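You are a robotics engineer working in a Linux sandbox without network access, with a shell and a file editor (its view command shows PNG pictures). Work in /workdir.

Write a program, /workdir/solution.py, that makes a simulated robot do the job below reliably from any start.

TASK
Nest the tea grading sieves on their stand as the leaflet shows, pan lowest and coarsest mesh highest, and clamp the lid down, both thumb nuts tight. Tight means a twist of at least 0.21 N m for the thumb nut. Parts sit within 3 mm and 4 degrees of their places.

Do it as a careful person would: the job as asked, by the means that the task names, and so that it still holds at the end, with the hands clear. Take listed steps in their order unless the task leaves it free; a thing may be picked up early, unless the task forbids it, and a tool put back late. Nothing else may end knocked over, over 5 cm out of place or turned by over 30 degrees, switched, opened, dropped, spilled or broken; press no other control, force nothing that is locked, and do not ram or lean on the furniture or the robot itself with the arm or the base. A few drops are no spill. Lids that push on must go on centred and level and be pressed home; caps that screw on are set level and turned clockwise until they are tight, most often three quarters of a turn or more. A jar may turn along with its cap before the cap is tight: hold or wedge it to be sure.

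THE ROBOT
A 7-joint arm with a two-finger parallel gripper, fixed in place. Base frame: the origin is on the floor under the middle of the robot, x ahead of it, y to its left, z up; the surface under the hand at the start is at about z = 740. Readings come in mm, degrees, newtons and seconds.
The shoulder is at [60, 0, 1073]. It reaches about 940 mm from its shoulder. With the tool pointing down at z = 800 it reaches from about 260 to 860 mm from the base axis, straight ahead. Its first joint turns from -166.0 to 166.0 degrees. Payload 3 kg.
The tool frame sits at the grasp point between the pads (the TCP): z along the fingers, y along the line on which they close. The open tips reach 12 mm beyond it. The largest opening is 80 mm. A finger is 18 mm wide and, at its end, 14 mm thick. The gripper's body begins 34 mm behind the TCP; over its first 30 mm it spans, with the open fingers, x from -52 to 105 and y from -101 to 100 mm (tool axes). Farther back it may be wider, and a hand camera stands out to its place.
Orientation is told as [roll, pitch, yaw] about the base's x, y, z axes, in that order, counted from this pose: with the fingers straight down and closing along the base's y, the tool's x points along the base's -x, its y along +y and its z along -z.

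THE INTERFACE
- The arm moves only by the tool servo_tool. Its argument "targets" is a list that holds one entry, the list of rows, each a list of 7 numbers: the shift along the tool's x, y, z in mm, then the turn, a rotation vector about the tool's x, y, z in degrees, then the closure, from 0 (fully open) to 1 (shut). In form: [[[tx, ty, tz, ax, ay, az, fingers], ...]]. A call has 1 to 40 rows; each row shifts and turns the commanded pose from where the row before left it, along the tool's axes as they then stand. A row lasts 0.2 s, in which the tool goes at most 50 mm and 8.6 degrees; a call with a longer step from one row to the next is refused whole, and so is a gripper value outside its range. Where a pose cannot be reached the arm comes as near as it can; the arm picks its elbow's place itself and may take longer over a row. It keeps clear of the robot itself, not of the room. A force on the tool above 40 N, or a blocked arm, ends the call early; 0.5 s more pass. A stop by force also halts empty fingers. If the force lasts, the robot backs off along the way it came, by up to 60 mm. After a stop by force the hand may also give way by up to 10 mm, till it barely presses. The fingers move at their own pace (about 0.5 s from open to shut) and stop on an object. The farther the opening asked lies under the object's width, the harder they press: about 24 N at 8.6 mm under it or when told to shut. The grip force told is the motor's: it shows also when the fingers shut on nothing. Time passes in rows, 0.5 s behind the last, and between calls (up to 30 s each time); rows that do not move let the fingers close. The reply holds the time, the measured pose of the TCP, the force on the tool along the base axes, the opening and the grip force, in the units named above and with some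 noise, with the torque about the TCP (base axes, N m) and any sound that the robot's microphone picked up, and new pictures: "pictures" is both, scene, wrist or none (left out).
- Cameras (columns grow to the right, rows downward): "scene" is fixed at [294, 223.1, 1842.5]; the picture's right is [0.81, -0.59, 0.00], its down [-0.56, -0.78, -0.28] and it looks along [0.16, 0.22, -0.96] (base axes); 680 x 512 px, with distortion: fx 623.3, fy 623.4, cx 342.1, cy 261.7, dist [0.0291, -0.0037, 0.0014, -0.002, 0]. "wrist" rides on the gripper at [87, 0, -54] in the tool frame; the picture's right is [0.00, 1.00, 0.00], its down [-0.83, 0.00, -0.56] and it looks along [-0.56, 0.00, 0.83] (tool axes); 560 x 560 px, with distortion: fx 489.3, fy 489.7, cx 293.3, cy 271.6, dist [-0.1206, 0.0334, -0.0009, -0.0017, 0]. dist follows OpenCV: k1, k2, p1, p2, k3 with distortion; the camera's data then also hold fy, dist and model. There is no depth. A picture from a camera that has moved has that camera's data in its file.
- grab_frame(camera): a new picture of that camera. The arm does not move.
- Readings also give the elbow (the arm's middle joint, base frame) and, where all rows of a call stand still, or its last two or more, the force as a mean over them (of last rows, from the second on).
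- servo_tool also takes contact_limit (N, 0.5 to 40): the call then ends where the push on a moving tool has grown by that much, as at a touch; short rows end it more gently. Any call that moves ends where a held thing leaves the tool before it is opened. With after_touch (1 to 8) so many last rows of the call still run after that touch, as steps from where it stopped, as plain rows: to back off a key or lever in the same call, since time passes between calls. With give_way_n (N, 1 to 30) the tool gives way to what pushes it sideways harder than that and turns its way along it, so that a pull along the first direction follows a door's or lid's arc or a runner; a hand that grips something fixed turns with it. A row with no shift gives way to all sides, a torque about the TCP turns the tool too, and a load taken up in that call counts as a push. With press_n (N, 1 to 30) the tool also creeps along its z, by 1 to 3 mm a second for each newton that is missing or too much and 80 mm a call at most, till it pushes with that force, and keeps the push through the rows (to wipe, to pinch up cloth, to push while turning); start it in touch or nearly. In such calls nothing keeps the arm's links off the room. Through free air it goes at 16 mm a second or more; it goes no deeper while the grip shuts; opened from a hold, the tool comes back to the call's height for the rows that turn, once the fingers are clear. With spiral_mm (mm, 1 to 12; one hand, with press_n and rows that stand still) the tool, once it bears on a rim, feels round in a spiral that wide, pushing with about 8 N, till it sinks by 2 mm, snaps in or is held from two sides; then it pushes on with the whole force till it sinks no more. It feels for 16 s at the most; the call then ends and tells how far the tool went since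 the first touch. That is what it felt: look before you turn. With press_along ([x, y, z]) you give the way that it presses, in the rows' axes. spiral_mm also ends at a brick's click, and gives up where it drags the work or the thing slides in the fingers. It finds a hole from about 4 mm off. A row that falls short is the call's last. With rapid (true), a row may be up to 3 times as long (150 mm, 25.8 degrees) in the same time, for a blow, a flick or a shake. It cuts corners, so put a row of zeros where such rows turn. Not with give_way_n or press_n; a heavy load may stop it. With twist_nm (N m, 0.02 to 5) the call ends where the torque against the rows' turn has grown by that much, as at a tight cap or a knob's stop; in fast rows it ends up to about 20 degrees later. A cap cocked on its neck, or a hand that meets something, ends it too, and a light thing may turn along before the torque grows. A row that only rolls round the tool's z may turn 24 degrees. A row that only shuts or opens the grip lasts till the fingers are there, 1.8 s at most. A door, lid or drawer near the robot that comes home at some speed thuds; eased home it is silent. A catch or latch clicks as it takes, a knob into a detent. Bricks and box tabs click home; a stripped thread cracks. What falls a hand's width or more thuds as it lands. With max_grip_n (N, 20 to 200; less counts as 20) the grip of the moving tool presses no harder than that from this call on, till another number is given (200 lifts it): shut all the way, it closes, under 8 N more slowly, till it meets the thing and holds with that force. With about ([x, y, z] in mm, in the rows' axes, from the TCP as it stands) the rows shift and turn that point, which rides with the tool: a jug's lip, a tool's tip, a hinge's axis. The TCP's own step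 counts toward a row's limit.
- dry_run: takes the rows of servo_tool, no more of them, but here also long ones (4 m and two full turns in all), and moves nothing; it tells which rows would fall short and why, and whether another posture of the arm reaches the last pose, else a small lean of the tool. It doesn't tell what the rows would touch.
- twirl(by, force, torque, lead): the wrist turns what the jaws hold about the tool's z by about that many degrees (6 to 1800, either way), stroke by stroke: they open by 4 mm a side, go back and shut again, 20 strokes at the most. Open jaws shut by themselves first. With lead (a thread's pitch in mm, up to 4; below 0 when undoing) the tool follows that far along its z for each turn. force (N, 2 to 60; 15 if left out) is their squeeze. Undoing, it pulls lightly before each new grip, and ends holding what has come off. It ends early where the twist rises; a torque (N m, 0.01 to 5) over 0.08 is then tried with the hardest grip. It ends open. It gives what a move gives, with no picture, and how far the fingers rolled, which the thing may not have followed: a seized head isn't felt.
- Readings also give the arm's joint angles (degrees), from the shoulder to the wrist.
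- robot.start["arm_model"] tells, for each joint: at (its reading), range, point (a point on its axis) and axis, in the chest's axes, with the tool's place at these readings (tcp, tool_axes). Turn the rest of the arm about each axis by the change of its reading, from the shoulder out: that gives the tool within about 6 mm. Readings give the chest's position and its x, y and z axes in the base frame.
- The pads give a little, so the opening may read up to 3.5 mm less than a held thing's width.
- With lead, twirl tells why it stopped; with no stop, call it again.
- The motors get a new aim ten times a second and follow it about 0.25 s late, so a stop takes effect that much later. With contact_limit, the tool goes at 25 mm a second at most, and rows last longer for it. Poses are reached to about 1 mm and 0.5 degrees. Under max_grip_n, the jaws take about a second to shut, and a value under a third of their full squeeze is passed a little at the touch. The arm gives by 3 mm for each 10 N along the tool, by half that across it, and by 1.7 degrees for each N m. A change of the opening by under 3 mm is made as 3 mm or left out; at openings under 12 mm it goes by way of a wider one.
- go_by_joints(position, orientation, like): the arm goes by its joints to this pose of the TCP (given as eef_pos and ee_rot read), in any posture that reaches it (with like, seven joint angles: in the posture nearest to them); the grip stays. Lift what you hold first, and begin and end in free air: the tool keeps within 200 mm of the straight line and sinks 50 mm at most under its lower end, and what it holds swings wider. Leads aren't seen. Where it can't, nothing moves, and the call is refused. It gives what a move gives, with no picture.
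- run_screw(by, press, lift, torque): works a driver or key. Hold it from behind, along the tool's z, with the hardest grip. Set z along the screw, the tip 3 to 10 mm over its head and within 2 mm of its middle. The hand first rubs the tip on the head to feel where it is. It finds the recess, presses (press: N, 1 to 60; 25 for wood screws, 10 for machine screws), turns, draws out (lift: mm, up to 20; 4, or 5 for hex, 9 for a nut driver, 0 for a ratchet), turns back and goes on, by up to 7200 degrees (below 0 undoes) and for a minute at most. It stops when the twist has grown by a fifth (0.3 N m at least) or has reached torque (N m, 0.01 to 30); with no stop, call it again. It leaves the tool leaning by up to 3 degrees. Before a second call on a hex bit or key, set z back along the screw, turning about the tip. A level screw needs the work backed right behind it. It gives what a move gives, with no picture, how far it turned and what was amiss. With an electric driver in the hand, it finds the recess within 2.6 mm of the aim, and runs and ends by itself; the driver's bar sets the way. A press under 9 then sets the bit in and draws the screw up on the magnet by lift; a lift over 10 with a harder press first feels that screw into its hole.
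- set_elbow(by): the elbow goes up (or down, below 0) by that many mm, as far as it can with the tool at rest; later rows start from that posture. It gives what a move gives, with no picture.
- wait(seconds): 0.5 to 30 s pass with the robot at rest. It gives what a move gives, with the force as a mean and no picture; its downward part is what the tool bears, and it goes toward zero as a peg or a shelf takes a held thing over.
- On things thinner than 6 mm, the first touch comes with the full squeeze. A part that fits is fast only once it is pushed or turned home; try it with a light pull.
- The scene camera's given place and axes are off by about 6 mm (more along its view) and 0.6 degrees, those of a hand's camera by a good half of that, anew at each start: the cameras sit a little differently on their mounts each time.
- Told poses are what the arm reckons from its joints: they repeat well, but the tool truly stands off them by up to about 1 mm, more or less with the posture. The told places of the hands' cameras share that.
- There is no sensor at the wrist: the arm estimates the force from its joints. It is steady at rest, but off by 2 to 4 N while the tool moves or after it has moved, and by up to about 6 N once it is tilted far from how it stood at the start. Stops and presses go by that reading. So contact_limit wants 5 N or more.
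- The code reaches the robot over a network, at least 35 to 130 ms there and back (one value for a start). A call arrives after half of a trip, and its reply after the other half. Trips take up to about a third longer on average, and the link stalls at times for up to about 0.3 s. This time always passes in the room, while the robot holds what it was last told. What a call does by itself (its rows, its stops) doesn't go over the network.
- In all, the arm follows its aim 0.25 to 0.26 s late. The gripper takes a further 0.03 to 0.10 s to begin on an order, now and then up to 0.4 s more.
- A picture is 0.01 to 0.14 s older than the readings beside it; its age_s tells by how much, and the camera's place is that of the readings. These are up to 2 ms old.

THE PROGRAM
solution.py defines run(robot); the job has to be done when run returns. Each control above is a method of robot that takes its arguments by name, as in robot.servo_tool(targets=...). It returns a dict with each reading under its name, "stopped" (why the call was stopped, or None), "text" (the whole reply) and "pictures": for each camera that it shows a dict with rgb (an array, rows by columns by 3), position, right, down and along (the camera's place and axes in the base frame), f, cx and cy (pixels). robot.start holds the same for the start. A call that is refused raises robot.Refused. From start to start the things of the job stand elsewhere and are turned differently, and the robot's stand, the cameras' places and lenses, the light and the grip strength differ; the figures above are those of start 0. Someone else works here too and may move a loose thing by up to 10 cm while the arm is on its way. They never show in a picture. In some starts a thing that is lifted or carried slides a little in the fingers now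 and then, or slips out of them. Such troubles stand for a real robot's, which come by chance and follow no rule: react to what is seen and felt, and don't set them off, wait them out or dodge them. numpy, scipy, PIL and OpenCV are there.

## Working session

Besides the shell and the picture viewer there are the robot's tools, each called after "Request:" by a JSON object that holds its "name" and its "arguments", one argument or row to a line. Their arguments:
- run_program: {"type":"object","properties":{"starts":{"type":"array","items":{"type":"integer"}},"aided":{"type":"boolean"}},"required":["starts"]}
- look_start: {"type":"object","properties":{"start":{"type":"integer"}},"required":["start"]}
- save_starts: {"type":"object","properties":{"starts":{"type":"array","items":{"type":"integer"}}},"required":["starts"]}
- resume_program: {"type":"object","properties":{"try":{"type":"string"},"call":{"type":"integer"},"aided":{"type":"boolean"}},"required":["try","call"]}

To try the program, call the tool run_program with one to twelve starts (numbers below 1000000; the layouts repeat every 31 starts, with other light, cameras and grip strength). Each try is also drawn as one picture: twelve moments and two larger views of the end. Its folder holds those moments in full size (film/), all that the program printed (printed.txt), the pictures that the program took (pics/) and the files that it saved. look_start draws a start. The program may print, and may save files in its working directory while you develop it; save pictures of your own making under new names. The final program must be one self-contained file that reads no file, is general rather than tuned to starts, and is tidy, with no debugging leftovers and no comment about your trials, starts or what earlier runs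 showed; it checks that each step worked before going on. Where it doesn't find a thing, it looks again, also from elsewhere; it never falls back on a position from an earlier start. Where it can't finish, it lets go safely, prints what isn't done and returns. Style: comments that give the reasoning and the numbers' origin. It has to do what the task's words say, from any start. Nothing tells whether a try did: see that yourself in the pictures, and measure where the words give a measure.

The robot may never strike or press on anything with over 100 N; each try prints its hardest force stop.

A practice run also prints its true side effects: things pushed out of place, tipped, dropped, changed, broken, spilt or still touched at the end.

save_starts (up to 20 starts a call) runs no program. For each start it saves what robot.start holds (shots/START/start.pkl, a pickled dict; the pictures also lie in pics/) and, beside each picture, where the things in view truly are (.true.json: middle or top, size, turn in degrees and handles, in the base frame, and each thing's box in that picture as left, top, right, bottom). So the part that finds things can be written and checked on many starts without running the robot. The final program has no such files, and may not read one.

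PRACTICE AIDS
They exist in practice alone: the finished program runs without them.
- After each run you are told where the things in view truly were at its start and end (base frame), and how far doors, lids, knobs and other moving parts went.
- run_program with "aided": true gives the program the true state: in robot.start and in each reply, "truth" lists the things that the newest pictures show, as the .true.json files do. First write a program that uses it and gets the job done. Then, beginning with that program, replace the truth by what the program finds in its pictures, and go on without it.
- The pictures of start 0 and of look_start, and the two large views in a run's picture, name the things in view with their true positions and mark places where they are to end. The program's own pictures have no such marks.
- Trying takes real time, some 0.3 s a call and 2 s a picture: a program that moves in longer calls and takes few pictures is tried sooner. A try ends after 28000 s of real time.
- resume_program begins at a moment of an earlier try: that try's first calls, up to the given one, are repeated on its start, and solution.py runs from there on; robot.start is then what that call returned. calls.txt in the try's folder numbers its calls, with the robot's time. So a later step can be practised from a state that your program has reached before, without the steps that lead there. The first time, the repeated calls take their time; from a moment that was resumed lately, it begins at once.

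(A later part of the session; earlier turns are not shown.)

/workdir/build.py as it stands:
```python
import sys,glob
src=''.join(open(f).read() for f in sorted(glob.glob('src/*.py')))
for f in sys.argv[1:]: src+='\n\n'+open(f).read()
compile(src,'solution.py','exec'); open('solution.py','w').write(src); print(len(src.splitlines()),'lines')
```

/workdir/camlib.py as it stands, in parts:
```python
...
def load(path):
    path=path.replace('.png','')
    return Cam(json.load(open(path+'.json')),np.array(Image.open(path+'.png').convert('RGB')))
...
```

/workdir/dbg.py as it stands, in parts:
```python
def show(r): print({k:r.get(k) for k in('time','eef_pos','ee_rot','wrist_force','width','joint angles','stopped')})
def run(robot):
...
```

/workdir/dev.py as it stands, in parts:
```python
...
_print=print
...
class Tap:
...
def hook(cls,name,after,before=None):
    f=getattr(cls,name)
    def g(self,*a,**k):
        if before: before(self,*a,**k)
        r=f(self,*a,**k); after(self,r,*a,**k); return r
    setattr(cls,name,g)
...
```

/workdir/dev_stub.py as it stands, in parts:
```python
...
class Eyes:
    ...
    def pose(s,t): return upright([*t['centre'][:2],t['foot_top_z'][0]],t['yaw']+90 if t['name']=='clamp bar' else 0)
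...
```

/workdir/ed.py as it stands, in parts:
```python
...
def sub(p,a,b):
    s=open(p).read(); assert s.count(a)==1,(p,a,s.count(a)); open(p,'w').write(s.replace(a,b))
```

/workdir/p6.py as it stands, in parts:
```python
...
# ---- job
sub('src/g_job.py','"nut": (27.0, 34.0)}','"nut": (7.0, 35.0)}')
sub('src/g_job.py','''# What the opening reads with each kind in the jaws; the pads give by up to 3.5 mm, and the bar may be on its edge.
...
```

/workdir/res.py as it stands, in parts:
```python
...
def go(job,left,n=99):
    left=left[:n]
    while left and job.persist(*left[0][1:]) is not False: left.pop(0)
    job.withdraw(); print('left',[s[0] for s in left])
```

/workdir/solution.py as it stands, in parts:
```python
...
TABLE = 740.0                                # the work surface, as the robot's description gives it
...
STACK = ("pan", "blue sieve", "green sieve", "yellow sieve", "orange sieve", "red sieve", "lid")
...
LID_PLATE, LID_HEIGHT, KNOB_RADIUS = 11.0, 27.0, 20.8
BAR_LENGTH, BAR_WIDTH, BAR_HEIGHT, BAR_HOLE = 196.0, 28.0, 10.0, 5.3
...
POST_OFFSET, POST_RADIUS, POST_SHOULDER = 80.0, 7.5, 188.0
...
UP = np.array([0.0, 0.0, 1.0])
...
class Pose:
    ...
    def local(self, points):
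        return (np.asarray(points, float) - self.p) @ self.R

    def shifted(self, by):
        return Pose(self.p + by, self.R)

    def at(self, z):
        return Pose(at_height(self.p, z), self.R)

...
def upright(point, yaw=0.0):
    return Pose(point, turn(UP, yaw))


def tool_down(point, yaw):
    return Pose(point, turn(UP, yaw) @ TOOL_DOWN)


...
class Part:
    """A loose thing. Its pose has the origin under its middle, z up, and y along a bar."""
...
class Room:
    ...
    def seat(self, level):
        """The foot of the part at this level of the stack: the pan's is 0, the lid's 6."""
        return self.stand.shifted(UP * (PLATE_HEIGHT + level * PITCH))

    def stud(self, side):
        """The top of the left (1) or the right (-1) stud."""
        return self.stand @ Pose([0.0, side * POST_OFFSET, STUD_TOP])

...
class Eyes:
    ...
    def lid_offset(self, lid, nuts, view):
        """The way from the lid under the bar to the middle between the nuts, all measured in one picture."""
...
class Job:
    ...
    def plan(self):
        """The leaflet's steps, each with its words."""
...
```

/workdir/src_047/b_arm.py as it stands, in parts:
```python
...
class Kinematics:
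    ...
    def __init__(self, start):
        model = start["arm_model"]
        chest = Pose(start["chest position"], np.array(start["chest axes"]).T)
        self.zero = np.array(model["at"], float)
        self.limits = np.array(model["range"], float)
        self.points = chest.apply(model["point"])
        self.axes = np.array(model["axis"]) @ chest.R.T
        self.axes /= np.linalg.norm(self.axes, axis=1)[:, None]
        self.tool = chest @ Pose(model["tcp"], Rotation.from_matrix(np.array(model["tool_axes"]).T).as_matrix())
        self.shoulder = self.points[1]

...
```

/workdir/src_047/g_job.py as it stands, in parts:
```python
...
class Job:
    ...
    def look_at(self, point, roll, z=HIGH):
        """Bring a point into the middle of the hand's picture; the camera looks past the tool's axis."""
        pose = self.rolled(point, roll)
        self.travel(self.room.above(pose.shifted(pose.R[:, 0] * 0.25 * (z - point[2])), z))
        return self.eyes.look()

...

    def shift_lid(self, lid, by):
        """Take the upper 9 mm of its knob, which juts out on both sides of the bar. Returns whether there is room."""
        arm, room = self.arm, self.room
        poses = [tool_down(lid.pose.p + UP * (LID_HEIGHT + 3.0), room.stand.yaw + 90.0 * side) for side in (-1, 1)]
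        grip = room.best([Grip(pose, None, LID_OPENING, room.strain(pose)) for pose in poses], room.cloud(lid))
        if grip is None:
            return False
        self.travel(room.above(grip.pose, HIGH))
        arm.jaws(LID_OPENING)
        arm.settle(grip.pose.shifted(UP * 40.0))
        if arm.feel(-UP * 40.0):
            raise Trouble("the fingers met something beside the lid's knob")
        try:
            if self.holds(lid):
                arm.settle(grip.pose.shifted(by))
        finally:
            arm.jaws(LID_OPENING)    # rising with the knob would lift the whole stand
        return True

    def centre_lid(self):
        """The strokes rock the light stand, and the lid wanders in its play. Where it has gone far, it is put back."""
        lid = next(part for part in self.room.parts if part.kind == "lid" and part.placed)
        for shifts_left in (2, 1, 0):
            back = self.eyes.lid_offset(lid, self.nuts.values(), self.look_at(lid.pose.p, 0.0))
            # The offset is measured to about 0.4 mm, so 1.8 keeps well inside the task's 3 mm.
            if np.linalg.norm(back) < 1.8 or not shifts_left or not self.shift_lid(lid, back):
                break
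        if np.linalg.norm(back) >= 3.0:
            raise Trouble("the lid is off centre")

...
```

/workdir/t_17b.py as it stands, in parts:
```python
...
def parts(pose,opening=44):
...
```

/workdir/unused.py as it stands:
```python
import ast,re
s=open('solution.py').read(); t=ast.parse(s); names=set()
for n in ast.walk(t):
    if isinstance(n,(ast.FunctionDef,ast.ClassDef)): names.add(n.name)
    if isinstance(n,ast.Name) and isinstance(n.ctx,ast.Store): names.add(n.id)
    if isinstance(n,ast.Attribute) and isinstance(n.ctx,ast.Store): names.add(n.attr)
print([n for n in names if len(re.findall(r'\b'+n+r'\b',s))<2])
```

```bash
cd /workdir && cat src/f_eyes.py; cat dev.py
```

```text
# ----------------------------------------------------------------------------------------------
# Keeping track of things
# ----------------------------------------------------------------------------------------------
BAND_HUES = {"red": 5.0, "orange": 23.0, "yellow": 44.0, "green": 120.0, "blue": -141.0}
KINDS = ("bar", "lid", "pan", "sieve", "nut")
REACHES = (9.0, 5.0, 2.0, 1.0, 0.8, 0.6)
SEEN = 0.42     # the least score of a fit: a part in plain view scores 0.6 to 0.9, a mistake under 0.3

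# How far a pose may be off, as shifts along and turns about its own axes.
STANDING = (8.0, 8.0, 0.2, 0.05, 0.05, 4.0)
LOOSE = (12.0, 12.0, 12.0, 10.0, 10.0, 6.0)
PITCHED = (12.0, 12.0, 12.0, 10.0, 0.05, 6.0)
ROLLED = (8.0, 8.0, 6.0, 3.0, 15.0, 4.0)
ON_STUD = (0.7, 0.7, 5.0, 2.0, 2.0, 1.0)
HELD = (4.0, 1.5, 6.0, 1.5, 4.0, 2.0)       # in the tool's axes: the pads fix y, but a part can slide and swing


def best_fit(fits):
    return max(fits, key=lambda result: result[0])


def measure(view, kind, pose, spread, shifts=((0, 0, 0),), held=Pose([0, 0, 0])):
    """The score and the pose of the best of the fits that begin at these shifts from a pose.

    The spread and the shifts are along the axes of `pose`, and `held` is the part's pose in those axes.
    """
    def fitted(start, reaches):
        numbers, score = fit(kind, lambda six: [(view, start.nudged(six) @ held)], spread, reaches)
        return score, start.nudged(numbers)

    # A pose that is nearly right is best fitted from close by, where no other edge can draw it away.
    best = best_fit([fitted(pose, REACHES[2:])] + [fitted(pose @ Pose(shift), REACHES) for shift in shifts])
    # A fit is held back a little towards where it began, so the best one is begun anew.
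    score, pose = best_fit([best, fitted(best[1], REACHES[1:])])
    return score, pose @ held


def measure_again(view, part, spread, shifts=((0, 0, 0),)):
    """The fit of a part from its believed pose; the spread and the shifts are along level axes."""
    level = upright(part.pose.p, part.pose.yaw)
    return measure(view, part.kind, level, spread, shifts, level.inverse() @ part.pose)


def standing_fit(view, kind, point, yaw, floor):
    """The fit of a part that stands level in the line of sight to a point. The bar may also be on its rest."""
    levels = (floor, floor + REST_HEIGHT) if kind == "bar" else (floor,)
    feet = [crossing(view.pose.p, point, z + MIDDLE[kind][2]) - MIDDLE[kind] for z in levels]
    shifts = grid([0], [0, -18, 18, -36, 36] if kind == "bar" else [0], [0])    # a bar's ends are easily missed
    return best_fit(measure(view, kind, upright(foot, yaw), STANDING, shifts) for foot in feet)


def fallen_fit(view, kind, point, yaw, floor):
    """The best of the fits that begin from the ways in which a part may lie there after a fall."""
    def resting(swing, tilt, spread, shifts=((0, 0, 0),)):
        part = Part(kind, Pose([0, 0, 0], turn(UP, swing) @ turn([0, 1, 0], tilt)))
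        middle = part.pose.apply(MIDDLE[kind])
        start = upright(crossing(view.pose.p, point, floor + middle[2] - part.lowest), yaw)
        return measure(view, kind, start, spread, shifts, part.pose.shifted(-middle))

    if kind == "nut":
        # It can stand, lean on its boss and its disc, lie on its rim, lean boss up on something, or lie upside down.
        return best_fit(resting(swing, tilt, STANDING[:5] + (15.0,))
                        for swing, tilt in [(0, 0), *itertools.product(range(0, 360, 30), (44, 90, 130)), (0, 180)])
    # The others may lie on the edge of something. The narrow bar can then be rolled far over.
    rolled = [resting(0, roll, ROLLED) for roll in (-50, -25, 25, 50, 90) if kind == "bar"]
    return best_fit([resting(0, 0, PITCHED if kind == "bar" else LOOSE, grid([-8, 8], [-8, 8], [10]))]
                    + [(score, pose) for score, pose in rolled if Part(kind, pose).fallen])


def name_of(view, kind, pose):
    """A sieve is named by the hue of the strongest colours on its bands."""
    if kind != "sieve":
        return kind
    eye = pose.local(view.pose.p)
    points = pose.apply(np.vstack([arc(eye, RING_RADIUS, z, "near").points for z in (15, 19, 23)]
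                                  + [arc(eye, RING_INSIDE, np.mean(INNER_BAND), "inside").points]))
    hues, saturations = view.sample("hue", points), np.nan_to_num(view.sample("saturation", points))
    hues = hues[saturations > max(0.15, np.percentile(saturations, 60))]
    votes = {colour: (np.abs(wrap(hues - hue)) < (9.0 if 0 < hue < 60 else 30.0)).sum()
             for colour, hue in BAND_HUES.items()}
    colour = max(votes, key=votes.get)
    return f"{colour} sieve" if votes[colour] > max(10, 0.6 * len(hues)) else kind


def accept(view, part, score, pose):
    """Gives a part the pose of a fit if that is good and shows this very part. Returns whether it does."""
    there = score >= SEEN and name_of(view, part.kind, pose) == part.name
    if there:
        part.pose = pose
    return there


class Eyes:
    def __init__(self, robot, arm, room):
        self.robot, self.arm, self.room = robot, arm, room
        self.mount = np.zeros(6)    # how the hand's camera really sits, against its given pose
        self.table = None           # the table's colour in the hand's camera
        self.scene = None           # the scene camera's latest picture
        self.scene_shift = np.zeros(3)
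        self.calibrated = False

    def look(self):
        view = View(self.robot.grab_frame(camera="wrist")["pictures"]["wrist"])
        view.pose = view.told.nudged(self.mount)
        view.hide_fingers(self.arm.pose, self.arm.width)
        view.classify(table_colour(view) if self.table is None else self.table)
        return view

    def look_down(self):
        self.scene = view = View(self.robot.grab_frame(camera="scene")["pictures"]["scene"])
        view.pose = view.told.shifted(self.scene_shift)
        view.hide(arm_spheres(self.arm.kin, self.arm.reply["joint angles"]))
        view.classify(table_colour(view))
        return view

    def cover_posts(self, view):
        for side in (-1, 1):
            post = np.vstack([circle(POST_RADIUS + 1, z, 8) for z in (PLATE_HEIGHT, POST_SHOULDER)]
                             + [circle(STUD_RADIUS + 1, STUD_TOP, 8)])
            view.cover(self.room.stand.apply(post + [0, side * POST_OFFSET, 0]))

    def cover_stack(self, view):
        for part in self.room.parts:
            if part.placed:
                view.cover(part.pose.apply(part.outline()))

    # ---- the stand ---------------------------------------------------------------------------
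    def spot_stand(self, view):
        """Its rough pose, or None. It looks the same from both sides, so x is taken away from the robot."""
        for pose in detect(view, "stand"):
            away = self.arm.kin.azimuth(pose.p)
            return upright(pose.p, away + wrap(pose.yaw - away, 180.0))
        return None

    def calibrate(self, views):
        """Views from all round give the stand's pose and the mount of the hand's camera together."""
        self.table = np.median([table_colour(view) for view in views], axis=0)
        for view in views:
            view.classify(self.table)
        spotted = [pose for pose in map(self.spot_stand, views) if pose and gap(pose.p, self.room.stand.p) < 120.0]
        if not spotted:
            raise Trouble("the stand is not in the hand's pictures")
        rough = upright(np.median([pose.p for pose in spotted], axis=0), np.median([pose.yaw for pose in spotted]))

        def arrange(numbers):
            for view in views:
                view.pose = view.told.nudged(numbers[:6])
            return [(view, rough @ upright([*numbers[6:8], 0], numbers[8])) for view in views]

        numbers, score = fit("stand", arrange, (4, 4, 4, 0.5, 0.5, 0.5, 20, 20, 5), (14, 8, 4, 2.5, 2, 1.5, 1.5))
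        if score < 0.5:
            raise Trouble("the stand could not be measured")
        self.mount, self.room.stand, self.calibrated = numbers[:6], arrange(numbers)[0][1], True
        # The scene camera is off by a centimetre or two at the table; the stand shows by how much.
        seen = self.spot_stand(self.scene)
        if seen and gap(seen.p, self.room.stand.p) < 50.0:
            self.scene_shift = self.scene_shift + self.room.stand.p - seen.p
            self.scene.pose = self.scene.told.shifted(self.scene_shift)
        leaflets = (detect_leaflet(view, self.room.stand) for view in [self.scene] + views)
        self.room.leaflet = next((pose for pose in leaflets if pose), None)

    def follow_stand(self, view):
        """Measures the stand again and takes the stack along if it has been moved. Returns whether it is seen."""
        self.cover_stack(view)
        score, pose = measure(view, "stand", self.room.stand, STANDING)
        if score < SEEN:
            score, pose = measure(view, "stand", self.spot_stand(view) or self.room.stand, STANDING)
        change = upright(at_height(pose.p, TABLE), pose.yaw) @ self.room.stand.inverse()
        if score >= SEEN and (gap(pose.p, self.room.stand.p) > 1.5 or pose.angle_to(self.room.stand) > 0.8):
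            self.room.stand = change @ self.room.stand
            for part in self.room.parts:
                if part.placed:
                    part.pose = change @ part.pose
        return score >= SEEN

    # ---- loose things ------------------------------------------------------------------------
    def take_stock(self, view):
        """Enters what a picture roughly shows and is not yet known; a closer look confirms it later."""
        self.cover_stack(view)
        for kind in KINDS:
            for pose in detect(view, kind):
                new = Part(kind, pose)
                if not any(new.overlaps(part) for part in self.room.parts):
                    self.room.parts.append(new)

    def guess(self, name):
        """A loose part of this name, else a sieve whose colour has not been seen yet, else None.

        The one nearest to the stand comes first, since it gets harder to reach as the stand fills.
        """
        loose = sorted((part for part in self.room.parts if not part.placed),
                       key=lambda part: gap(part.pose.p, self.room.stand.p))
        named = [part for part in loose if part.name == name]
        return next(iter(named or [part for part in loose if name.endswith(part.name)]), None)

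    def reconsider(self, view, kind, score, pose):
        """The given fit, or a clearly better one with the part lying otherwise.

        A nut or a bar has much the same outline however it lies, so a wrong fit of theirs still scores up to 0.7.
        """
        doubt, margin = {"nut": (0.75, 0.08), "bar": (0.75, 0.12)}.get(kind, (0.55, 0.15))
        if score >= doubt:
            return score, pose
        floor = self.room.floor(kind, view.pose.p, pose.apply(MIDDLE[kind]))
        other, lying = fallen_fit(view, kind, pose.apply(MIDDLE[kind]), pose.yaw, floor)
        # The freer fit may only have found the place that the first one missed.
        score, pose = best_fit([(score, pose), standing_fit(view, kind, lying.apply(MIDDLE[kind]), lying.yaw, floor)])
        height = Part(kind, lying).lowest - floor
        if other > max(score + margin, 0.55) and -6.0 < height < 45.0:
            return other, lying.shifted(UP * max(0.0, -height))
        return score, pose

    def examine(self, view, kind, rough):
        """The fit of what the search by colour has found. That takes the bar to be on its rest."""
        middle = rough.apply(MIDDLE[kind]) + UP * REST_HEIGHT * (kind == "bar")
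        floor = self.room.floor(kind, view.pose.p, middle)
        return self.reconsider(view, kind, *standing_fit(view, kind, middle, rough.yaw, floor))

    def observe(self, view):
        """Enters the parts in a picture from high up, in place of what was believed of them. Returns them."""
        self.cover_posts(view)
        self.cover_stack(view)
        # What has come down on the stand's plate is sought like what lies on the table.
        plate = view.hull(self.room.stand.apply(frame(PLATE_LENGTH, PLATE_WIDTH, PLATE_HEIGHT)))
        view.colours["table"] = np.maximum(view.colours["table"], plate * view.colours["slate"])
        near = WORK_AREA[np.linalg.norm((WORK_AREA - view.pose.p)[:, :2], axis=1) < 420.0]
        seen = []
        for kind in KINDS:
            for rough in detect(view, kind, near):
                score, pose = self.examine(view, kind, rough)
                part = Part(kind, pose)
                if score >= SEEN and part.shown(view) > 0.7 and not any(part.overlaps(p) for p in seen):
                    part.name = name_of(view, kind, part.pose)
                    seen.append(part)
        placed = {part.name for part in self.room.parts if part.placed and part.kind != "nut"}
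        seen = [part for part in seen if part.name not in placed | {"sieve"}]

        def outdated(old):
            bare = np.nan_to_num(view.sample("table", old.pose.apply(old.outline()))).mean() > 0.8
            return bare or any(old.overlaps(new) or old.name == new.name != "nut" for new in seen)

        self.room.parts = seen + [old for old in self.room.parts
                                  if old.placed or old.kind == "rest" or not outdated(old)]
        # The bar's rest is hidden under it, and stays behind when the bar is taken.
        if not any(part.kind == "rest" for part in self.room.parts):
            self.room.parts += [Part("rest", part.pose.at(TABLE)) for part in seen
                                if part.kind == "bar" and part.pose.p[2] > TABLE + REST_HEIGHT / 2]
        return seen

    def locate(self, part, view, spread=STANDING, shifts=((0, 0, 0),)):
        """Measures a part near its believed pose. Returns whether it is there."""
        return accept(view, part, *measure_again(view, part, spread, shifts))

    def follow(self, part, view):
        """The same for a loose part, which may turn out to lie otherwise than it seemed from further off."""
        return accept(view, part, *self.reconsider(view, part.kind, *measure_again(view, part, STANDING)))

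    def seek(self, part, view):
        """The same for a part that has come down on the stand, where it may have slid or bounced some way."""
        around = part.pose.p + grid(np.arange(-70, 71, 14), np.arange(-70, 71, 14), [0])
        return (self.locate(part, view, LOOSE, grid([-14, 0, 14], [-14, 0, 14], [6]))
                or any(accept(view, part, *self.examine(view, part.kind, rough))
                       for rough in detect(view, part.kind, around)))

    def in_hand(self, part, held):
        """The pose of a part in the hand; it may have slid down since it was `held`."""
        tool = self.arm.pose
        score, pose = measure(self.look(), part.kind, tool, HELD, grid([0], [0], [0, 4, 8, 12]), held)
        if score < 0.3:
            raise Trouble(f"the {part.name} sits askew in the hand")
        return tool.inverse() @ pose

    def lid_offset(self, lid, nuts, view):
        """The way from the lid under the bar to the middle between the nuts, all measured in one picture."""
        there = [self.locate(nut, view) for nut in nuts]
        for part in self.room.parts:
            if part.kind in ("bar", "nut") and part.placed:
                view.cover(part.pose.apply(part.outline() * 1.15))
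        if not (all(there) and self.locate(lid, view)):
            raise Trouble("the clamped lid could not be measured")
        return at_height(np.mean([nut.pose.p for nut in nuts], axis=0) - lid.pose.p, 0.0)

    def bare_spots(self, part, now):
        """Yields the places for a part where the table is bare on all sides, the nearest first."""
        room = self.room
        x, y, _ = SIZES[part.kind]
        area = grid(np.linspace(-x - 45, x + 45, 9), np.linspace(-y - 40, y + 40, 19), [0])
        cloud = room.cloud(part)[:, :3]
        spots = [(gap(p, now.p) + 0.5 * abs(twist) + 3.0 * max(0.0, 290.0 - gap(p, room.stand.p)), p, twist)
                 for p in WORK_AREA[::3] for twist in (range(-90, 90, 30) if part.kind == "bar" else [0])
                 if 380.0 < gap(p, room.kin.shoulder) < 680.0 and gap(p, room.stand.p) > 220.0]
        for _, p, twist in sorted(spots, key=lambda spot: spot[0]):
            pose = upright(p, now.yaw + twist)
            if (np.nan_to_num(self.scene.sample("table", pose.apply(area))).mean() > 0.985
                    and part.distance(pose.local(cloud) * [1, 1, 0]).min() > 35.0):
                yield pose
import json,traceback
np.set_printoptions(precision=1,suppress=True,linewidth=200)
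KIND={'brass pan':'pan','sieve lid':'lid','thumb nut':'nut','clamp bar':'bar'}
TW=[None]; LOG=[]; JOB=None; CUR=['']; TRUTH=[[]]; DETAIL=[]
_print=print
def note(*a):
    DETAIL.append(f"{JOB.arm.reply['time']:7.1f} "+' '.join(str(x) for x in a)); open('detail.txt','w').write('\n'.join(DETAIL)+'\n')
def print(*a):
    note(*a); _print(int(JOB.arm.reply['time']),CUR[0],*[str(x)[:110] for x in a])
class Tap:
    def __init__(s,robot): s.r=robot; s.start=robot.start; s.Refused=robot.Refused
    def __getattr__(s,n): return getattr(s.r,n)
    def twirl(s,**k):
        TW[0]=s.r.twirl(**k); return TW[0]
    def grab_frame(s,camera):
        g=s.r.grab_frame(camera=camera); arm=JOB.arm; r=arm.reply; TRUTH[0]=g.get('truth',[])
        fr=[f.name for f in traceback.extract_stack()][:-1]; tag='/'.join(fr[fr.index('persist')+1:]) if 'persist' in fr else ''
        LOG.append(dict(tag=tag,camera=camera,time=r['time'],p=arm.pose.p.tolist(),R=arm.pose.R.tolist(),truth=TRUTH[0],q=r['joint angles'],width=r['width'],part=CUR[0],campos=list(g['pictures'][camera]['position']),
            mount=JOB.eyes.mount.tolist(),table=None if JOB.eyes.table is None else JOB.eyes.table.tolist(),stand=JOB.room.stand and [*JOB.room.stand.p.tolist(),JOB.room.stand.yaw],
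            parts=[(p.name,p.placed,p.pose.p.tolist(),p.pose.R.tolist()) for p in JOB.room.parts],held=JOB.load and (JOB.grip.held.p.tolist(),JOB.grip.held.R.tolist())))
        json.dump(LOG,open('log.json','w')); note('  pic',len(LOG)-1,tag)
        return g
def err(name,kind,pose):
    mid=pose.apply([0,0,SIZES[kind][2]/2]); l=[t for t in TRUTH[0] if KIND.get(t['name'],t['name'])==name]
    if not l: return ''
    t=min(l,key=lambda t:np.linalg.norm(mid-t['centre'])); return f"ERR {mid-t['centre']} truetilt {t['tilt']}"
def hook(cls,name,after,before=None):
    f=getattr(cls,name)
    def g(self,*a,**k):
        if before: before(self,*a,**k)
        r=f(self,*a,**k); after(self,r,*a,**k); return r
    setattr(cls,name,g)
LAST=[0]
_measure=measure
def measure(*a,**k):
    r=_measure(*a,**k); LAST[0]=r[0]; return r
for _n in('locate','follow','seek'): hook(Eyes,_n,lambda s,r,part,*a,_n=_n:note('  '+_n,part.name,r,f'{LAST[0]:.2f}',part.pose.p,f'tilt {part.pose.tilt:.1f}','in stand',s.room.stand.local(part.pose.p),err(part.name,part.kind,part.pose)))
hook(Eyes,'in_hand',lambda s,r,part,held:note('  in_hand',part.name,f'{LAST[0]:.2f}','change',(held.inverse()@r).p,f'{held.angle_to(r):.1f}deg w',s.arm.width,err(part.name,part.kind,s.arm.pose@r)))
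hook(Eyes,'observe',lambda s,r,v:note('  observe',[f'{p.name} {p.pose.p} {p.pose.tilt:.0f} {err(p.name,p.kind,p.pose)}' for p in r]))
hook(Eyes,'take_stock',lambda s,r,v:note('  stock',[f'{p.name} {p.pose.p[:2].round()}' for p in s.room.parts if not p.placed]))
hook(Eyes,'calibrate',lambda s,r,v:note('  stand',s.room.stand.p,round(s.room.stand.yaw,1),'mount',s.mount,'shift',s.scene_shift,'leaflet',s.room.leaflet and s.room.stand.local(s.room.leaflet.p)))
hook(Eyes,'follow_stand',lambda s,r,v:note('  stand',r,f'{LAST[0]:.2f}',s.room.stand.p,round(s.room.stand.yaw,1)))
hook(Job,'find',lambda s,r,n:note('found',n,r.pose.p),lambda s,n:CUR.__setitem__(0,n))
hook(Job,'pick',lambda s,r,p,**k:note('picked',p.name,f'room {s.grip.room:.0f} lean {s.grip.pose.tilt:.0f} roll {s.arm.kin.roll(s.grip.pose):.0f}'))
hook(Job,'release',lambda s,r:note('released at',s.arm.pose.p))
hook(Arm,'feel',lambda s,r,by,*a:note('  feel',by[2].round(1),r,'z',s.pose.p[2]))
hook(Arm,'twirl',lambda s,r,a,o:note('  twirl',round(a),r,s.pose.p,f'tilt {s.pose.tilt:.1f}',[TW[0].get(k) for k in('fingers rolled','strokes','joint angles','stopped')],'squeeze',s.squeeze))
def _sent(s,st,poses,**o):
    if st and 'as much as was asked' not in st or 'press_n' in o: note('  STOP',s.reply['text'].replace('\n',' | '))
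    if 'press_n' in o: _print(int(s.reply['time']),CUR[0],'spiral')
hook(Arm,'send',_sent)
_init=Job.__init__
def init(s,robot):
    global JOB
    JOB=s; _init(s,Tap(robot))
Job.__init__=init
```

```bash
cd /workdir && cp solution.py solution_047.py && cat > r242.py <<'E'
def run(robot):
    st=pickle.load(open(f'/workdir/shots/{242%31}/start.pkl','rb'))
    class R:
        start=dict(robot.start,arm_model=st['arm_model'],pictures=st['pictures']); Refused=robot.Refused
        def __getattr__(s,n): return getattr(robot,n)
    job=Job(R()); E=job.eyes; room=job.room; job.arm.closure=1-job.arm.width/80
    E.mount=np.array([-2.57,0.64,-2.2,0.01,-0.12,-0.05]); E.table=np.array([0.1,-0.21,5.06]); E.calibrated=True
    room.stand=upright([534.6,478.19,740],49.28); room.leaflet=upright([689.59,529.5,740],42.28)
    def add(n,pose,placed=True):
        q=Part(n.split()[-1],pose); q.name=n; q.placed=placed; room.parts.append(q); return q
    for l,n in enumerate(STACK): add(n,room.seat(l))
    add('bar',room.stand.shifted(UP*POST_SHOULDER))
    for side in(-1,1): job.nuts[side]=add('nut',room.stud(side).at(TABLE+POST_SHOULDER+BAR_HEIGHT))
    def report(s,r,lid,nuts,view):
        T={t['name']:t for t in TRUTH[0]}
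        _print('back',np.round(room.stand.R.T@r,2),'lid est',lid.pose.p.round(2),'nuts mid',np.mean([n.pose.p for n in nuts],0).round(2))
        for t in TRUTH[0]:
            _print('    ',t['name'],t['centre'],np.round(room.stand.local(np.array(t['centre']))[:2],2).tolist(),t.get('yaw'),t.get('tilt'))
    hook(Eyes,'lid_offset',report)
    hook(Arm,'settle',lambda s,r,g:_print('settle',g.p.round(2).tolist(),s.pose.p.round(2).tolist(),s.reply['wrist_force'],s.width))
    hook(Job,'holds',lambda s,r,g:_print('holds',r,s.arm.pose.p.round(2).tolist(),s.arm.reply['wrist_force'],s.arm.width))
    go(job,job.plan()[-1:])
E
python build.py dev.py res.py r242.py && cat src/b_arm.py
```

```text
1966 lines

# ----------------------------------------------------------------------------------------------
# The arm
# ----------------------------------------------------------------------------------------------
class Kinematics:
    """The arm's chain as robot.start describes it, always solved with the elbow straight up."""

    def __init__(self, start):
        model = start["arm_model"]
        chest = Pose(start["chest position"], np.array(start["chest axes"]).T)
        self.zero = np.array(model["at"], float)
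        self.limits = np.array(model["range"], float)
        self.points = chest.apply(model["point"])
        self.axes = np.array(model["axis"]) @ chest.R.T
        self.axes /= np.linalg.norm(self.axes, axis=1)[:, None]
        self.tool = chest @ Pose(model["tcp"], Rotation.from_matrix(np.array(model["tool_axes"]).T).as_matrix())
        self.shoulder = self.points[1]

    def forward(self, angles):
        """The tool's pose, and a point on each joint's axis with that axis."""
        turns = Rotation.from_rotvec(self.axes * (angles - self.zero)[:, None], degrees=True).as_matrix()
        R, p = np.eye(3), np.zeros(3)
        points, axes = np.empty((7, 3)), np.empty((7, 3))
        for i in range(7):
            points[i], axes[i] = R @ self.points[i] + p, R @ self.axes[i]
            R = R @ turns[i]
            p = points[i] - R @ self.points[i]
        return Pose(p, R) @ self.tool, points, axes

    def azimuth(self, point):
        return bearing(point - self.shoulder)

    def wrist(self, pose):
        """The wrist's centre, and the way from there along the forearm.

        The centre lies 210 mm up the tool, then 88 mm square to that towards the elbow. The elbow is 327 mm
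        from the shoulder and 393 mm from the wrist, and the forearm's axis passes it 12 degrees higher.
        """
        top, axis = pose.p - 210.0 * pose.R[:, 2], pose.R[:, 2]
        forearm = unit(at_height(self.shoulder - top, 0.0))
        for _ in range(1 if pose.tilt < 3.0 else 4):
            back = self.shoulder - top - 88.0 * unit(forearm - (forearm @ axis) * axis)
            length = np.linalg.norm(back)
            cosine = (length ** 2 + 393.0 ** 2 - 327.0 ** 2) / (2 * length * 393.0)
            rise = np.arccos(np.clip(cosine, -1, 1)) + np.radians(12.0)
            forearm = np.cos(rise) * back / length + np.sin(rise) * unit(UP - back[2] * back / length ** 2)
        return self.shoulder - back, forearm

    def stretch(self, pose):
        """From the shoulder to the wrist's centre: 719 mm with the arm straight."""
        return float(np.linalg.norm(self.wrist(pose)[0] - self.shoulder))

    def roll(self, pose):
        """About what the last joint reads at this pose."""
        middle = self.limits[6].mean()
        return middle + wrap(-bearing(pose.local(self.wrist(pose)[0])) - middle)

    def within_reach(self, pose):
        """A quick test. Under 225 mm of stretch the elbow is folded to its stop."""
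        return 225.0 < self.stretch(pose) < 712.0 and abs(self.roll(pose) - self.limits[6].mean()) < 156.0

    def inverse(self, pose):
        """The joint angles of this pose with the third joint at 0, or None."""
        angles = np.array([self.azimuth(pose.p), 25.0, 0.0, 115.0, 0.0, 40.0, self.roll(pose)])
        free = [0, 1, 3, 4, 5, 6]
        for _ in range(40):
            tool, points, axes = self.forward(angles)
            # 300 mm of shift weigh as much as one radian of turn.
            error = np.r_[(pose.p - tool.p) / 300.0, Rotation.from_matrix(pose.R @ tool.R.T).as_rotvec()]
            if np.linalg.norm(error) < 1e-3:
                inside = (angles > self.limits[:, 0] + 2).all() and (angles < self.limits[:, 1] - 2).all()
                return angles if inside else None
            J = np.vstack([np.cross(axes, tool.p - points).T / 300.0, axes.T])[:, free]
            step = np.degrees(np.linalg.solve(J.T @ J + 1e-4 * np.eye(6), J.T @ error))
            angles[free] += step * min(1.0, 20.0 / np.abs(step).max())
        return None


class Arm:
    """Moves by absolute poses. servo_tool takes steps from the commanded pose, so that is kept as `aim`."""

    SPEED = 110.0    # mm/s. The stop by force comes 0.25 s late; at this pace a collision stays under 100 N.
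    TOUCH = 6.0      # N. The force reading wanders by up to 4 N while the tool moves.
    PUSH = 10.0      # N. Enough to slide a nut over the chamfer of its stud.

    def __init__(self, robot):
        self.robot = robot
        self.kin = Kinematics(robot.start)
        self.closure = 0.0
        self.squeeze = 0.0    # the hardest grip so far
        self.read(robot.start)
        self.aim = self.pose

    def read(self, reply):
        self.reply = reply
        self.pose = Pose(reply["eef_pos"],
                         Rotation.from_euler("xyz", reply["ee_rot"], degrees=True).as_matrix() @ TOOL_DOWN)
        self.width = float(reply["width"])
        self.squeeze = max(self.squeeze, reply["finger_force"])
        return reply

    def miss(self, goal):
        return float(np.linalg.norm(self.pose.p - goal.p))

    def send(self, poses, **options):
        """One servo_tool call, a row for each pose. Returns why it stopped, or None."""
        rows = []
        for a, b in zip([self.aim] + poses, poses):
            step = a.inverse() @ b
            vector = Rotation.from_matrix(step.R).as_rotvec(degrees=True)
            rows.append([float(v) for v in (*step.p, *vector, self.closure)])
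        stopped = self.read(self.robot.servo_tool(targets=[rows], **options))["stopped"]
        # A stop, a press or a row that falls short leaves the commanded pose where the tool is.
        lost = stopped or "press_n" in options or self.miss(poses[-1]) > 3.0 or self.pose.angle_to(poses[-1]) > 1.5
        self.aim = self.pose if lost else poses[-1]
        return stopped

    def move(self, *goals, speed=SPEED, wary=False):
        """Straight lines through free air; raises Trouble where the tool does not arrive.

        A wary move is slow and ends at a light touch.
        """
        poses = steps([self.aim, *goals], 4.0 if wary else speed * 0.2, 8.0)
        for first in range(0, len(poses), 40):
            part = poses[first:first + 40]
            stopped = self.send(part, **({"contact_limit": self.PUSH} if wary else {}))
            if stopped:
                raise Trouble(stopped)
            if self.miss(part[-1]) > 8.0:
                raise Trouble("the arm fell short of a pose")

    def settle(self, goal, tolerance=0.45):
        """Move, then take out what friction in the joints has left over (up to 1 mm)."""
        self.move(goal, speed=60.0)
        for _ in range(3):
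            if gap(self.pose.p, goal.p) < tolerance and self.pose.angle_to(goal) < 0.4:
                break
            share = self.pose.towards(goal, 0.8)
            self.move(self.aim @ (self.pose.inverse() @ share))

    def feel(self, by, force=TOUCH):
        """Shift slowly and stop at a touch. Returns whether there was one."""
        stopped = self.send(steps([self.aim, self.aim.shifted(by)], 3.0, 8.0)[:40], contact_limit=force)
        if stopped and "force" not in stopped:
            raise Trouble(stopped)
        return bool(stopped)

    def ease_in(self):
        """Press down and feel round until what the hand holds sinks into its place."""
        if not self.send([self.aim] * 5, press_n=8, spiral_mm=4, press_along=(-self.aim.R[2]).tolist()):
            # Only a stop sets the commanded pose back to the measured one; it may be several mm off now.
            self.jump(self.pose, self.reply["joint angles"])

    def jump(self, goal, like=None):
        """Go by the joints, high over the work. This also puts the elbow back up: it wanders in servo rows."""
        angles = self.kin.inverse(goal) if like is None else np.array(like)
        if angles is None:
            raise Trouble("a pose is out of reach")
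        rpy = Rotation.from_matrix(goal.R @ TOOL_DOWN).as_euler("xyz", degrees=True)
        try:
            reply = self.robot.go_by_joints(position=goal.p.tolist(), orientation=rpy.tolist(), like=angles.tolist())
        except self.robot.Refused:
            # The same way in servo rows, kept from sinking under its lower end.
            way = [self.kin.forward(between)[0] for between in np.linspace(self.reply["joint angles"], angles, 12)]
            floor = min(self.aim.p[2], goal.p[2])
            return self.move(*[pose.at(max(pose.p[2], floor)) for pose in way[1:-1]], goal)
        self.read(reply)
        self.aim = goal if self.miss(goal) < 3.0 else self.pose
        if reply["stopped"] or self.miss(goal) > 8.0:
            raise Trouble(reply["stopped"] or "the arm fell short of a pose")

    def jaws(self, opening):
        self.closure = float(np.clip(1.0 - opening / 80.0, 0.0, 1.0))
        self.send([self.aim] * 2)

    def twirl(self, angle, opening):
        """Turn the nut between the fingers, clockwise from above. Returns whether the full torque was reached."""
        # Tight is 0.21 N m, and the torque read from the joints is good to about 0.1. Under 26 N of squeeze the
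        # fingers slide over the ribs soon after 0.35; from about 0.5 on the loose stand turns along.
        torque = float(np.clip(self.squeeze / 75.0, 0.35, 0.4))
        roll, lead = self.reply["joint angles"][6], THREAD_PITCH if angle > 0 else -THREAD_PITCH
        reply = self.read(self.robot.twirl(by=angle, force=25, torque=torque, lead=lead))
        self.aim = self.pose
        self.jaws(opening)
        # The last stroke may end over half a turn on, where the shorter way back is barred by the joint's stop.
        back = np.array([0, 0, 0, 0, 0, roll - reply["joint angles"][6]])
        self.move(self.aim.nudged(back / 2), self.aim.nudged(back))
        return "torque asked for" in (reply["stopped"] or "")
```

Request:
{"name": "resume_program", "arguments": {
  "try": "047_start242",
  "call": 369,
  "aided": true
}}

```text
start 242: the program ran to its end; ended at 856 s after 3 calls; force stops 0; side effects: none; picture: runs/048_start242/film.png
truly, at the start (base frame, mm): sieve stand middle [535.0, 480.0, 849.0], turned -41.0 degrees; brass pan middle [833.0, 194.0, 756.0], turned -35.0 degrees; blue sieve middle [393.0, 600.0, 756.0], turned -51.0 degrees; green sieve middle [591.0, 271.0, 756.0], turned -44.0 degrees; yellow sieve middle [240.0, 795.0, 756.0], turned 171.0 degrees; orange sieve middle [718.0, 337.0, 756.0], turned -61.0 degrees; red sieve middle [277.0, 492.0, 756.0], turned -58.0 degrees; sieve lid middle [171.0, 615.0, 753.0], turned 76.0 degrees; clamp bar middle [414.0, 355.0, 758.0], turned -30.0 degrees; thumb nut middle [443.0, 212.0, 748.0], turned -38.0 degrees; thumb nut middle [771.0, 102.0, 748.0], turned 8.0 degrees
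truly, at the end (base frame, mm): sieve stand middle [535.0, 480.0, 849.0], turned -41.0 degrees; brass pan middle [536.0, 479.0, 772.0], turned -6.0 degrees; blue sieve middle [535.0, 479.0, 796.0], turned -66.0 degrees; green sieve middle [534.0, 480.0, 820.0], turned -25.0 degrees; yellow sieve middle [533.0, 480.0, 844.0], turned 137.0 degrees; orange sieve middle [534.0, 479.0, 868.0], turned -42.0 degrees; red sieve middle [535.0, 478.0, 892.0], turned -79.0 degrees; sieve lid middle [534.0, 478.0, 913.0], turned 40.0 degrees; clamp bar middle [536.0, 478.0, 933.0], turned -41.0 degrees; thumb nut middle [596.0, 428.0, 946.0], turned -39.0 degrees; thumb nut middle [474.0, 532.0, 946.0], turned 39.0 degrees; bar rest middle [414.0, 355.0, 746.0], turned -30.0 degrees; leaflet middle [755.0, 593.0, 873.0], turned -47.0 degrees
back [1.5 0.3 0. ] lid est [533.1 476.8 900. ] nuts mid [533.9 478.1 938. ]
     sieve stand [535.0, 480.0, 849.0] [1.63, 0.88] -41.0 0
     brass pan [536.0, 479.0, 772.0] [1.53, -0.53] -6.0 0
     blue sieve [535.0, 479.0, 796.0] [0.87, 0.23] -66.0 0
     green sieve [534.0, 480.0, 820.0] [0.98, 1.64] -25.0 0
     yellow sieve [533.0, 480.0, 844.0] [0.33, 2.39] 137.0 0
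     orange sieve [534.0, 479.0, 868.0] [0.22, 0.98] -42.0 0
     red sieve [535.0, 478.0, 892.0] [0.12, -0.43] -79.0 0
     sieve lid [534.0, 478.0, 913.0] [-0.54, 0.33] 40.0 0
     clamp bar [536.0, 478.0, 933.0] [0.77, -1.19] -41.0 0
     thumb nut [596.0, 428.0, 946.0] [2.02, -79.28] -39.0 0
     thumb nut [474.0, 532.0, 946.0] [1.25, 81.03] 39.0 0
     bar rest [414.0, 355.0, 746.0] [-172.04, 11.04] -30.0 0
     leaflet [755.0, 593.0, 873.0] [230.8, -92.14] -47.0 0
855  left []
```

```bash
cd /workdir && wc -l solution.py solution_047.py && diff -rq src src_047; ls runs | tail -3; ls runs/048_start242 runs/047_start242; cat runs/048_start242/detail.txt | cut -c1-220; sed -n 1,80p t_bias4.py
```

```text
  1966 solution.py
  1859 solution_047.py
  3825 total
047_start246
047_start247
048_start242
runs/047_start242:
calls.txt
film
film.png
pics
printed.txt
solution.py

runs/048_start242:
calls.txt
detail.txt
film
film.png
log.json
pics
printed.txt
solution.py
  855.8   pic 0 centre_lid/look_at/look
  855.8   locate nut True 0.77 [594.7 426.3 938. ] tilt 0.0 in stand [ -0.2 -79.4 198. ] ERR [-1.3 -1.7  0.5] truetilt 0
  855.8   locate nut True 0.84 [473.1 530.  938. ] tilt 0.0 in stand [ -0.9  80.4 198. ] ERR [-0.9 -2.   0.5] truetilt 0
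  855.8   locate lid True 0.74 [533.1 476.8 900. ] tilt 0.0 in stand [ -2.    0.2 160. ] ERR [-0.9 -1.2  0.5] truetilt 0
  855.8 left []
from off import *
import re
for d in ('runs/041_start135','runs/040_start132','runs/041_start146','runs/041_start147','runs/040_start141'):
    L=json.load(open(d+'/log.json')); txt=open(d+'/detail.txt').read().splitlines(); print(d,np.round(L[-1]['mount'],2))
    for k,e in enumerate(L):
        T={t['name']:t for t in e['truth']}
        if 'in_hand' in e['tag'] and 'sieve' in e['part'] and e['part'] in T:
            i=[i for i,l in enumerate(txt) if f' pic {k} ' in l][0]; m=re.search(r'ERR \[(.*?)\]',txt[i+1])
            if not m: continue
            er=np.array(m[1].split(),float); t=tool(e); c=np.array(T[e['part']]['centre']); s=np.sign((c-t.p)@t.R[:,1]); y=t.R[:,1]*s
            print('  ',e['part'][:6],'insert' in e['tag'],'side %2d'%s,'az %4.0f'%bearing(y),'roll %4.0f'%e['q'][6],'tilt',T[e['part']]['tilt'],'tool off %5.1f'%((t.p+y*WALL_RADIUS-c)@y),'cam err along %5.1f across %5.1f z %5.1f'%(er@y,er@np.cross(UP,y),er[2]))
```

```bash
cd /workdir && python - <<'E'
from ed import sub
f='src/g_job.py'
sub(f,'''    def shift_lid(self, lid, by):
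''','''    def shift_lid(self, lid, place, by):
''')
sub(f,'''        poses = [tool_down(lid.pose.p + UP * (LID_HEIGHT + 3.0), room.stand.yaw + 90.0 * side) for side in (-1, 1)]
''','''        poses = [tool_down(place + UP * (LID_HEIGHT + 3.0), room.stand.yaw + 90.0 * side) for side in (-1, 1)]
''')
sub(f,'''        for shifts_left in (2, 1, 0):
            back = self.eyes.lid_offset(lid, self.nuts.values(), self.look_at(lid.pose.p, 0.0))
            # The offset is measured to about 0.4 mm, so 1.8 keeps well inside the task's 3 mm.
            if np.linalg.norm(back) < 1.8 or not shifts_left or not self.shift_lid(lid, back):
                break
''','''
        def offset():
            return self.eyes.lid_offset(lid, self.nuts.values(), self.look_at(lid.pose.p, 0.0))

        back = offset()
        place = lid.pose.p
        for _ in range(3):
            # The offset is measured to about 0.4 mm, so 1.8 keeps well inside the task's 3 mm.
            if np.linalg.norm(back) < 1.8 or not self.shift_lid(lid, place, back):
                break
            # Camera and hand can disagree by 2 mm, so a further shift begins where the hand has left the lid.
            place, back = place + back, offset()
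''')
E
python build.py dev.py res.py r242.py && sed -i 's/np.linalg.norm(back) < 1.8 or/np.linalg.norm(back) < 0.6 or/' solution.py && grep -n "< 0.6 or" solution.py
```

```text
1973 lines
1805:            if np.linalg.norm(back) < 0.6 or not self.shift_lid(lid, place, back):
```

Request:
{"name": "resume_program", "arguments": {
  "try": "047_start242",
  "call": 369,
  "aided": true
}}

```text
start 242: the program ran to its end; ended at 912 s after 37 calls; force stops 0; side effects: none; picture: runs/049_start242/film.png
truly, at the start (base frame, mm): sieve stand middle [535.0, 480.0, 849.0], turned -41.0 degrees; brass pan middle [833.0, 194.0, 756.0], turned -35.0 degrees; blue sieve middle [393.0, 600.0, 756.0], turned -51.0 degrees; green sieve middle [591.0, 271.0, 756.0], turned -44.0 degrees; yellow sieve middle [240.0, 795.0, 756.0], turned 171.0 degrees; orange sieve middle [718.0, 337.0, 756.0], turned -61.0 degrees; red sieve middle [277.0, 492.0, 756.0], turned -58.0 degrees; sieve lid middle [171.0, 615.0, 753.0], turned 76.0 degrees; clamp bar middle [414.0, 355.0, 758.0], turned -30.0 degrees; thumb nut middle [443.0, 212.0, 748.0], turned -38.0 degrees; thumb nut middle [771.0, 102.0, 748.0], turned 8.0 degrees
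truly, at the end (base frame, mm): sieve stand middle [535.0, 480.0, 849.0], turned -41.0 degrees; brass pan middle [536.0, 479.0, 772.0], turned -6.0 degrees; blue sieve middle [535.0, 479.0, 796.0], turned -66.0 degrees; green sieve middle [534.0, 480.0, 820.0], turned -25.0 degrees; yellow sieve middle [533.0, 480.0, 844.0], turned 137.0 degrees; orange sieve middle [534.0, 479.0, 868.0], turned -42.0 degrees; red sieve middle [535.0, 479.0, 892.0], turned -78.0 degrees; sieve lid middle [535.0, 480.0, 913.0], turned 40.0 degrees; clamp bar middle [536.0, 478.0, 933.0], turned -41.0 degrees; thumb nut middle [596.0, 428.0, 946.0], turned -39.0 degrees; thumb nut middle [474.0, 532.0, 946.0], turned 39.0 degrees; bar rest middle [414.0, 355.0, 746.0], turned -30.0 degrees; leaflet middle [755.0, 593.0, 873.0], turned -47.0 degrees
[-0.54, 0.33] -78.0 0
     sieve lid [534.0, 479.0, 913.0] [0.22, 0.98] 40.0 0
     clamp bar [536.0, 478.0, 933.0] [0.77, -1.19] -41.0 0
     thumb nut [596.0, 428.0, 946.0] [2.02, -79.28] -39.0 0
     thumb nut [474.0, 532.0, 946.0] [1.25, 81.03] 39.0 0
     bar rest [414.0, 355.0, 746.0] [-172.04, 11.04] -30.0 0
     leaflet [755.0, 593.0, 873.0] [230.8, -92.14] -47.0 0
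settle [533.79, 478.25, 970.0] [534.1, 478.4, 970.1] [-2.7, -0.4, 0.8] 62.3
holds True [533.6, 478.3, 929.2] [-0.6, 1.7, 1.8] 40.3
settle [534.59, 479.32, 930.0] [534.3, 479.2, 929.1] [-1.0, 0.7, 1.1] 40.3
back [0.9 0.1 0. ] lid est [533.3 477.4 899.9] nuts mid [533.8 478.1 937.9]
     sieve stand [535.0, 480.0, 849.0] [1.63, 0.88] -41.0 0
     brass pan [536.0, 479.0, 772.0] [1.53, -0.53] -6.0 0
     blue sieve [535.0, 479.0, 796.0] [0.87, 0.23] -66.0 0
     green sieve [534.0, 480.0, 820.0] [0.98, 1.64] -25.0 0
     yellow sieve [533.0, 480.0, 844.0] [0.33, 2.39] 137.0 0
     orange sieve [534.0, 479.0, 868.0] [0.22, 0.98] -42.0 0
     red sieve [534.0, 478.0, 892.0] [-0.54, 0.33] -78.0 0
     sieve lid [534.0, 479.0, 913.0] [0.22, 0.98] 40.0 0
     clamp bar [536.0, 478.0, 933.0] [0.77, -1.19] -41.0 0
     thumb nut [596.0, 428.0, 946.0] [2.02, -79.28] -39.0 0
     thumb nut [474.0, 532.0, 946.0] [1.25, 81.03] 39.0 0
     bar rest [414.0, 355.0, 746.0] [-172.04, 11.04] -30.0 0
     leaflet [755.0, 593.0, 873.0] [230.8, -92.14] -47.0 0
settle [534.59, 479.32, 970.0] [535.1, 478.9, 971.0] [-1.8, 0.1, -0.1] 62.3
holds True [534.8, 479.2, 929.6] [-1.7, 0.7, 1.4] 40.3
settle [535.08, 480.04, 930.0] [535.5, 480.0, 929.6] [-1.3, -0.9, 1.9] 40.3
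back [-0.5 -0.   0. ] lid est [534.1 478.4 899.9] nuts mid [533.8 478.  937.9]
     sieve stand [535.0, 480.0, 849.0] [1.63, 0.88] -41.0 0
     brass pan [536.0, 479.0, 772.0] [1.53, -0.53] -6.0 0
     blue sieve [535.0, 479.0, 796.0] [0.87, 0.23] -66.0 0
     green sieve [534.0, 480.0, 820.0] [0.98, 1.64] -25.0 0
     yellow sieve [533.0, 480.0, 844.0] [0.33, 2.39] 137.0 0
     orange sieve [534.0, 479.0, 868.0] [0.22, 0.98] -42.0 0
     red sieve [535.0, 479.0, 892.0] [0.87, 0.23] -78.0 0
     sieve lid [535.0, 480.0, 913.0] [1.63, 0.88] 40.0 0
     clamp bar [536.0, 478.0, 933.0] [0.77, -1.19] -41.0 0
     thumb nut [596.0, 428.0, 946.0] [2.02, -79.28] -39.0 0
     thumb nut [474.0, 532.0, 946.0] [1.25, 81.03] 39.0 0
     bar rest [414.0, 355.0, 746.0] [-172.04, 11.04] -30.0 0
     leaflet [755.0, 593.0, 873.0] [230.8, -92.14] -47.0 0
912  left []
```

```bash
cd /workdir && python build.py && rm -rf src_050 && cp -r src src_050 && diff solution.py solution_047.py; awk 'length>120' solution.py | wc -l; python unused.py; grep -n "open(\|truth\|pickle\|json" solution.py | head
```

```text
1866 lines
1775c1775
<     def shift_lid(self, lid, place, by):
---
>     def shift_lid(self, lid, by):
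1778c1778
<         poses = [tool_down(place + UP * (LID_HEIGHT + 3.0), room.stand.yaw + 90.0 * side) for side in (-1, 1)]
---
>         poses = [tool_down(lid.pose.p + UP * (LID_HEIGHT + 3.0), room.stand.yaw + 90.0 * side) for side in (-1, 1)]
1797,1803c1797,1798
< 
<         def offset():
<             return self.eyes.lid_offset(lid, self.nuts.values(), self.look_at(lid.pose.p, 0.0))
< 
<         back = offset()
<         place = lid.pose.p
<         for _ in range(3):
---
>         for shifts_left in (2, 1, 0):
>             back = self.eyes.lid_offset(lid, self.nuts.values(), self.look_at(lid.pose.p, 0.0))
1805c1800
<             if np.linalg.norm(back) < 1.8 or not self.shift_lid(lid, place, back):
---
>             if np.linalg.norm(back) < 1.8 or not shifts_left or not self.shift_lid(lid, back):
1807,1808d1801
<             # Camera and hand can disagree by 2 mm, so a further shift begins where the hand has left the lid.
<             place, back = place + back, offset()
0
['__matmul__']
```

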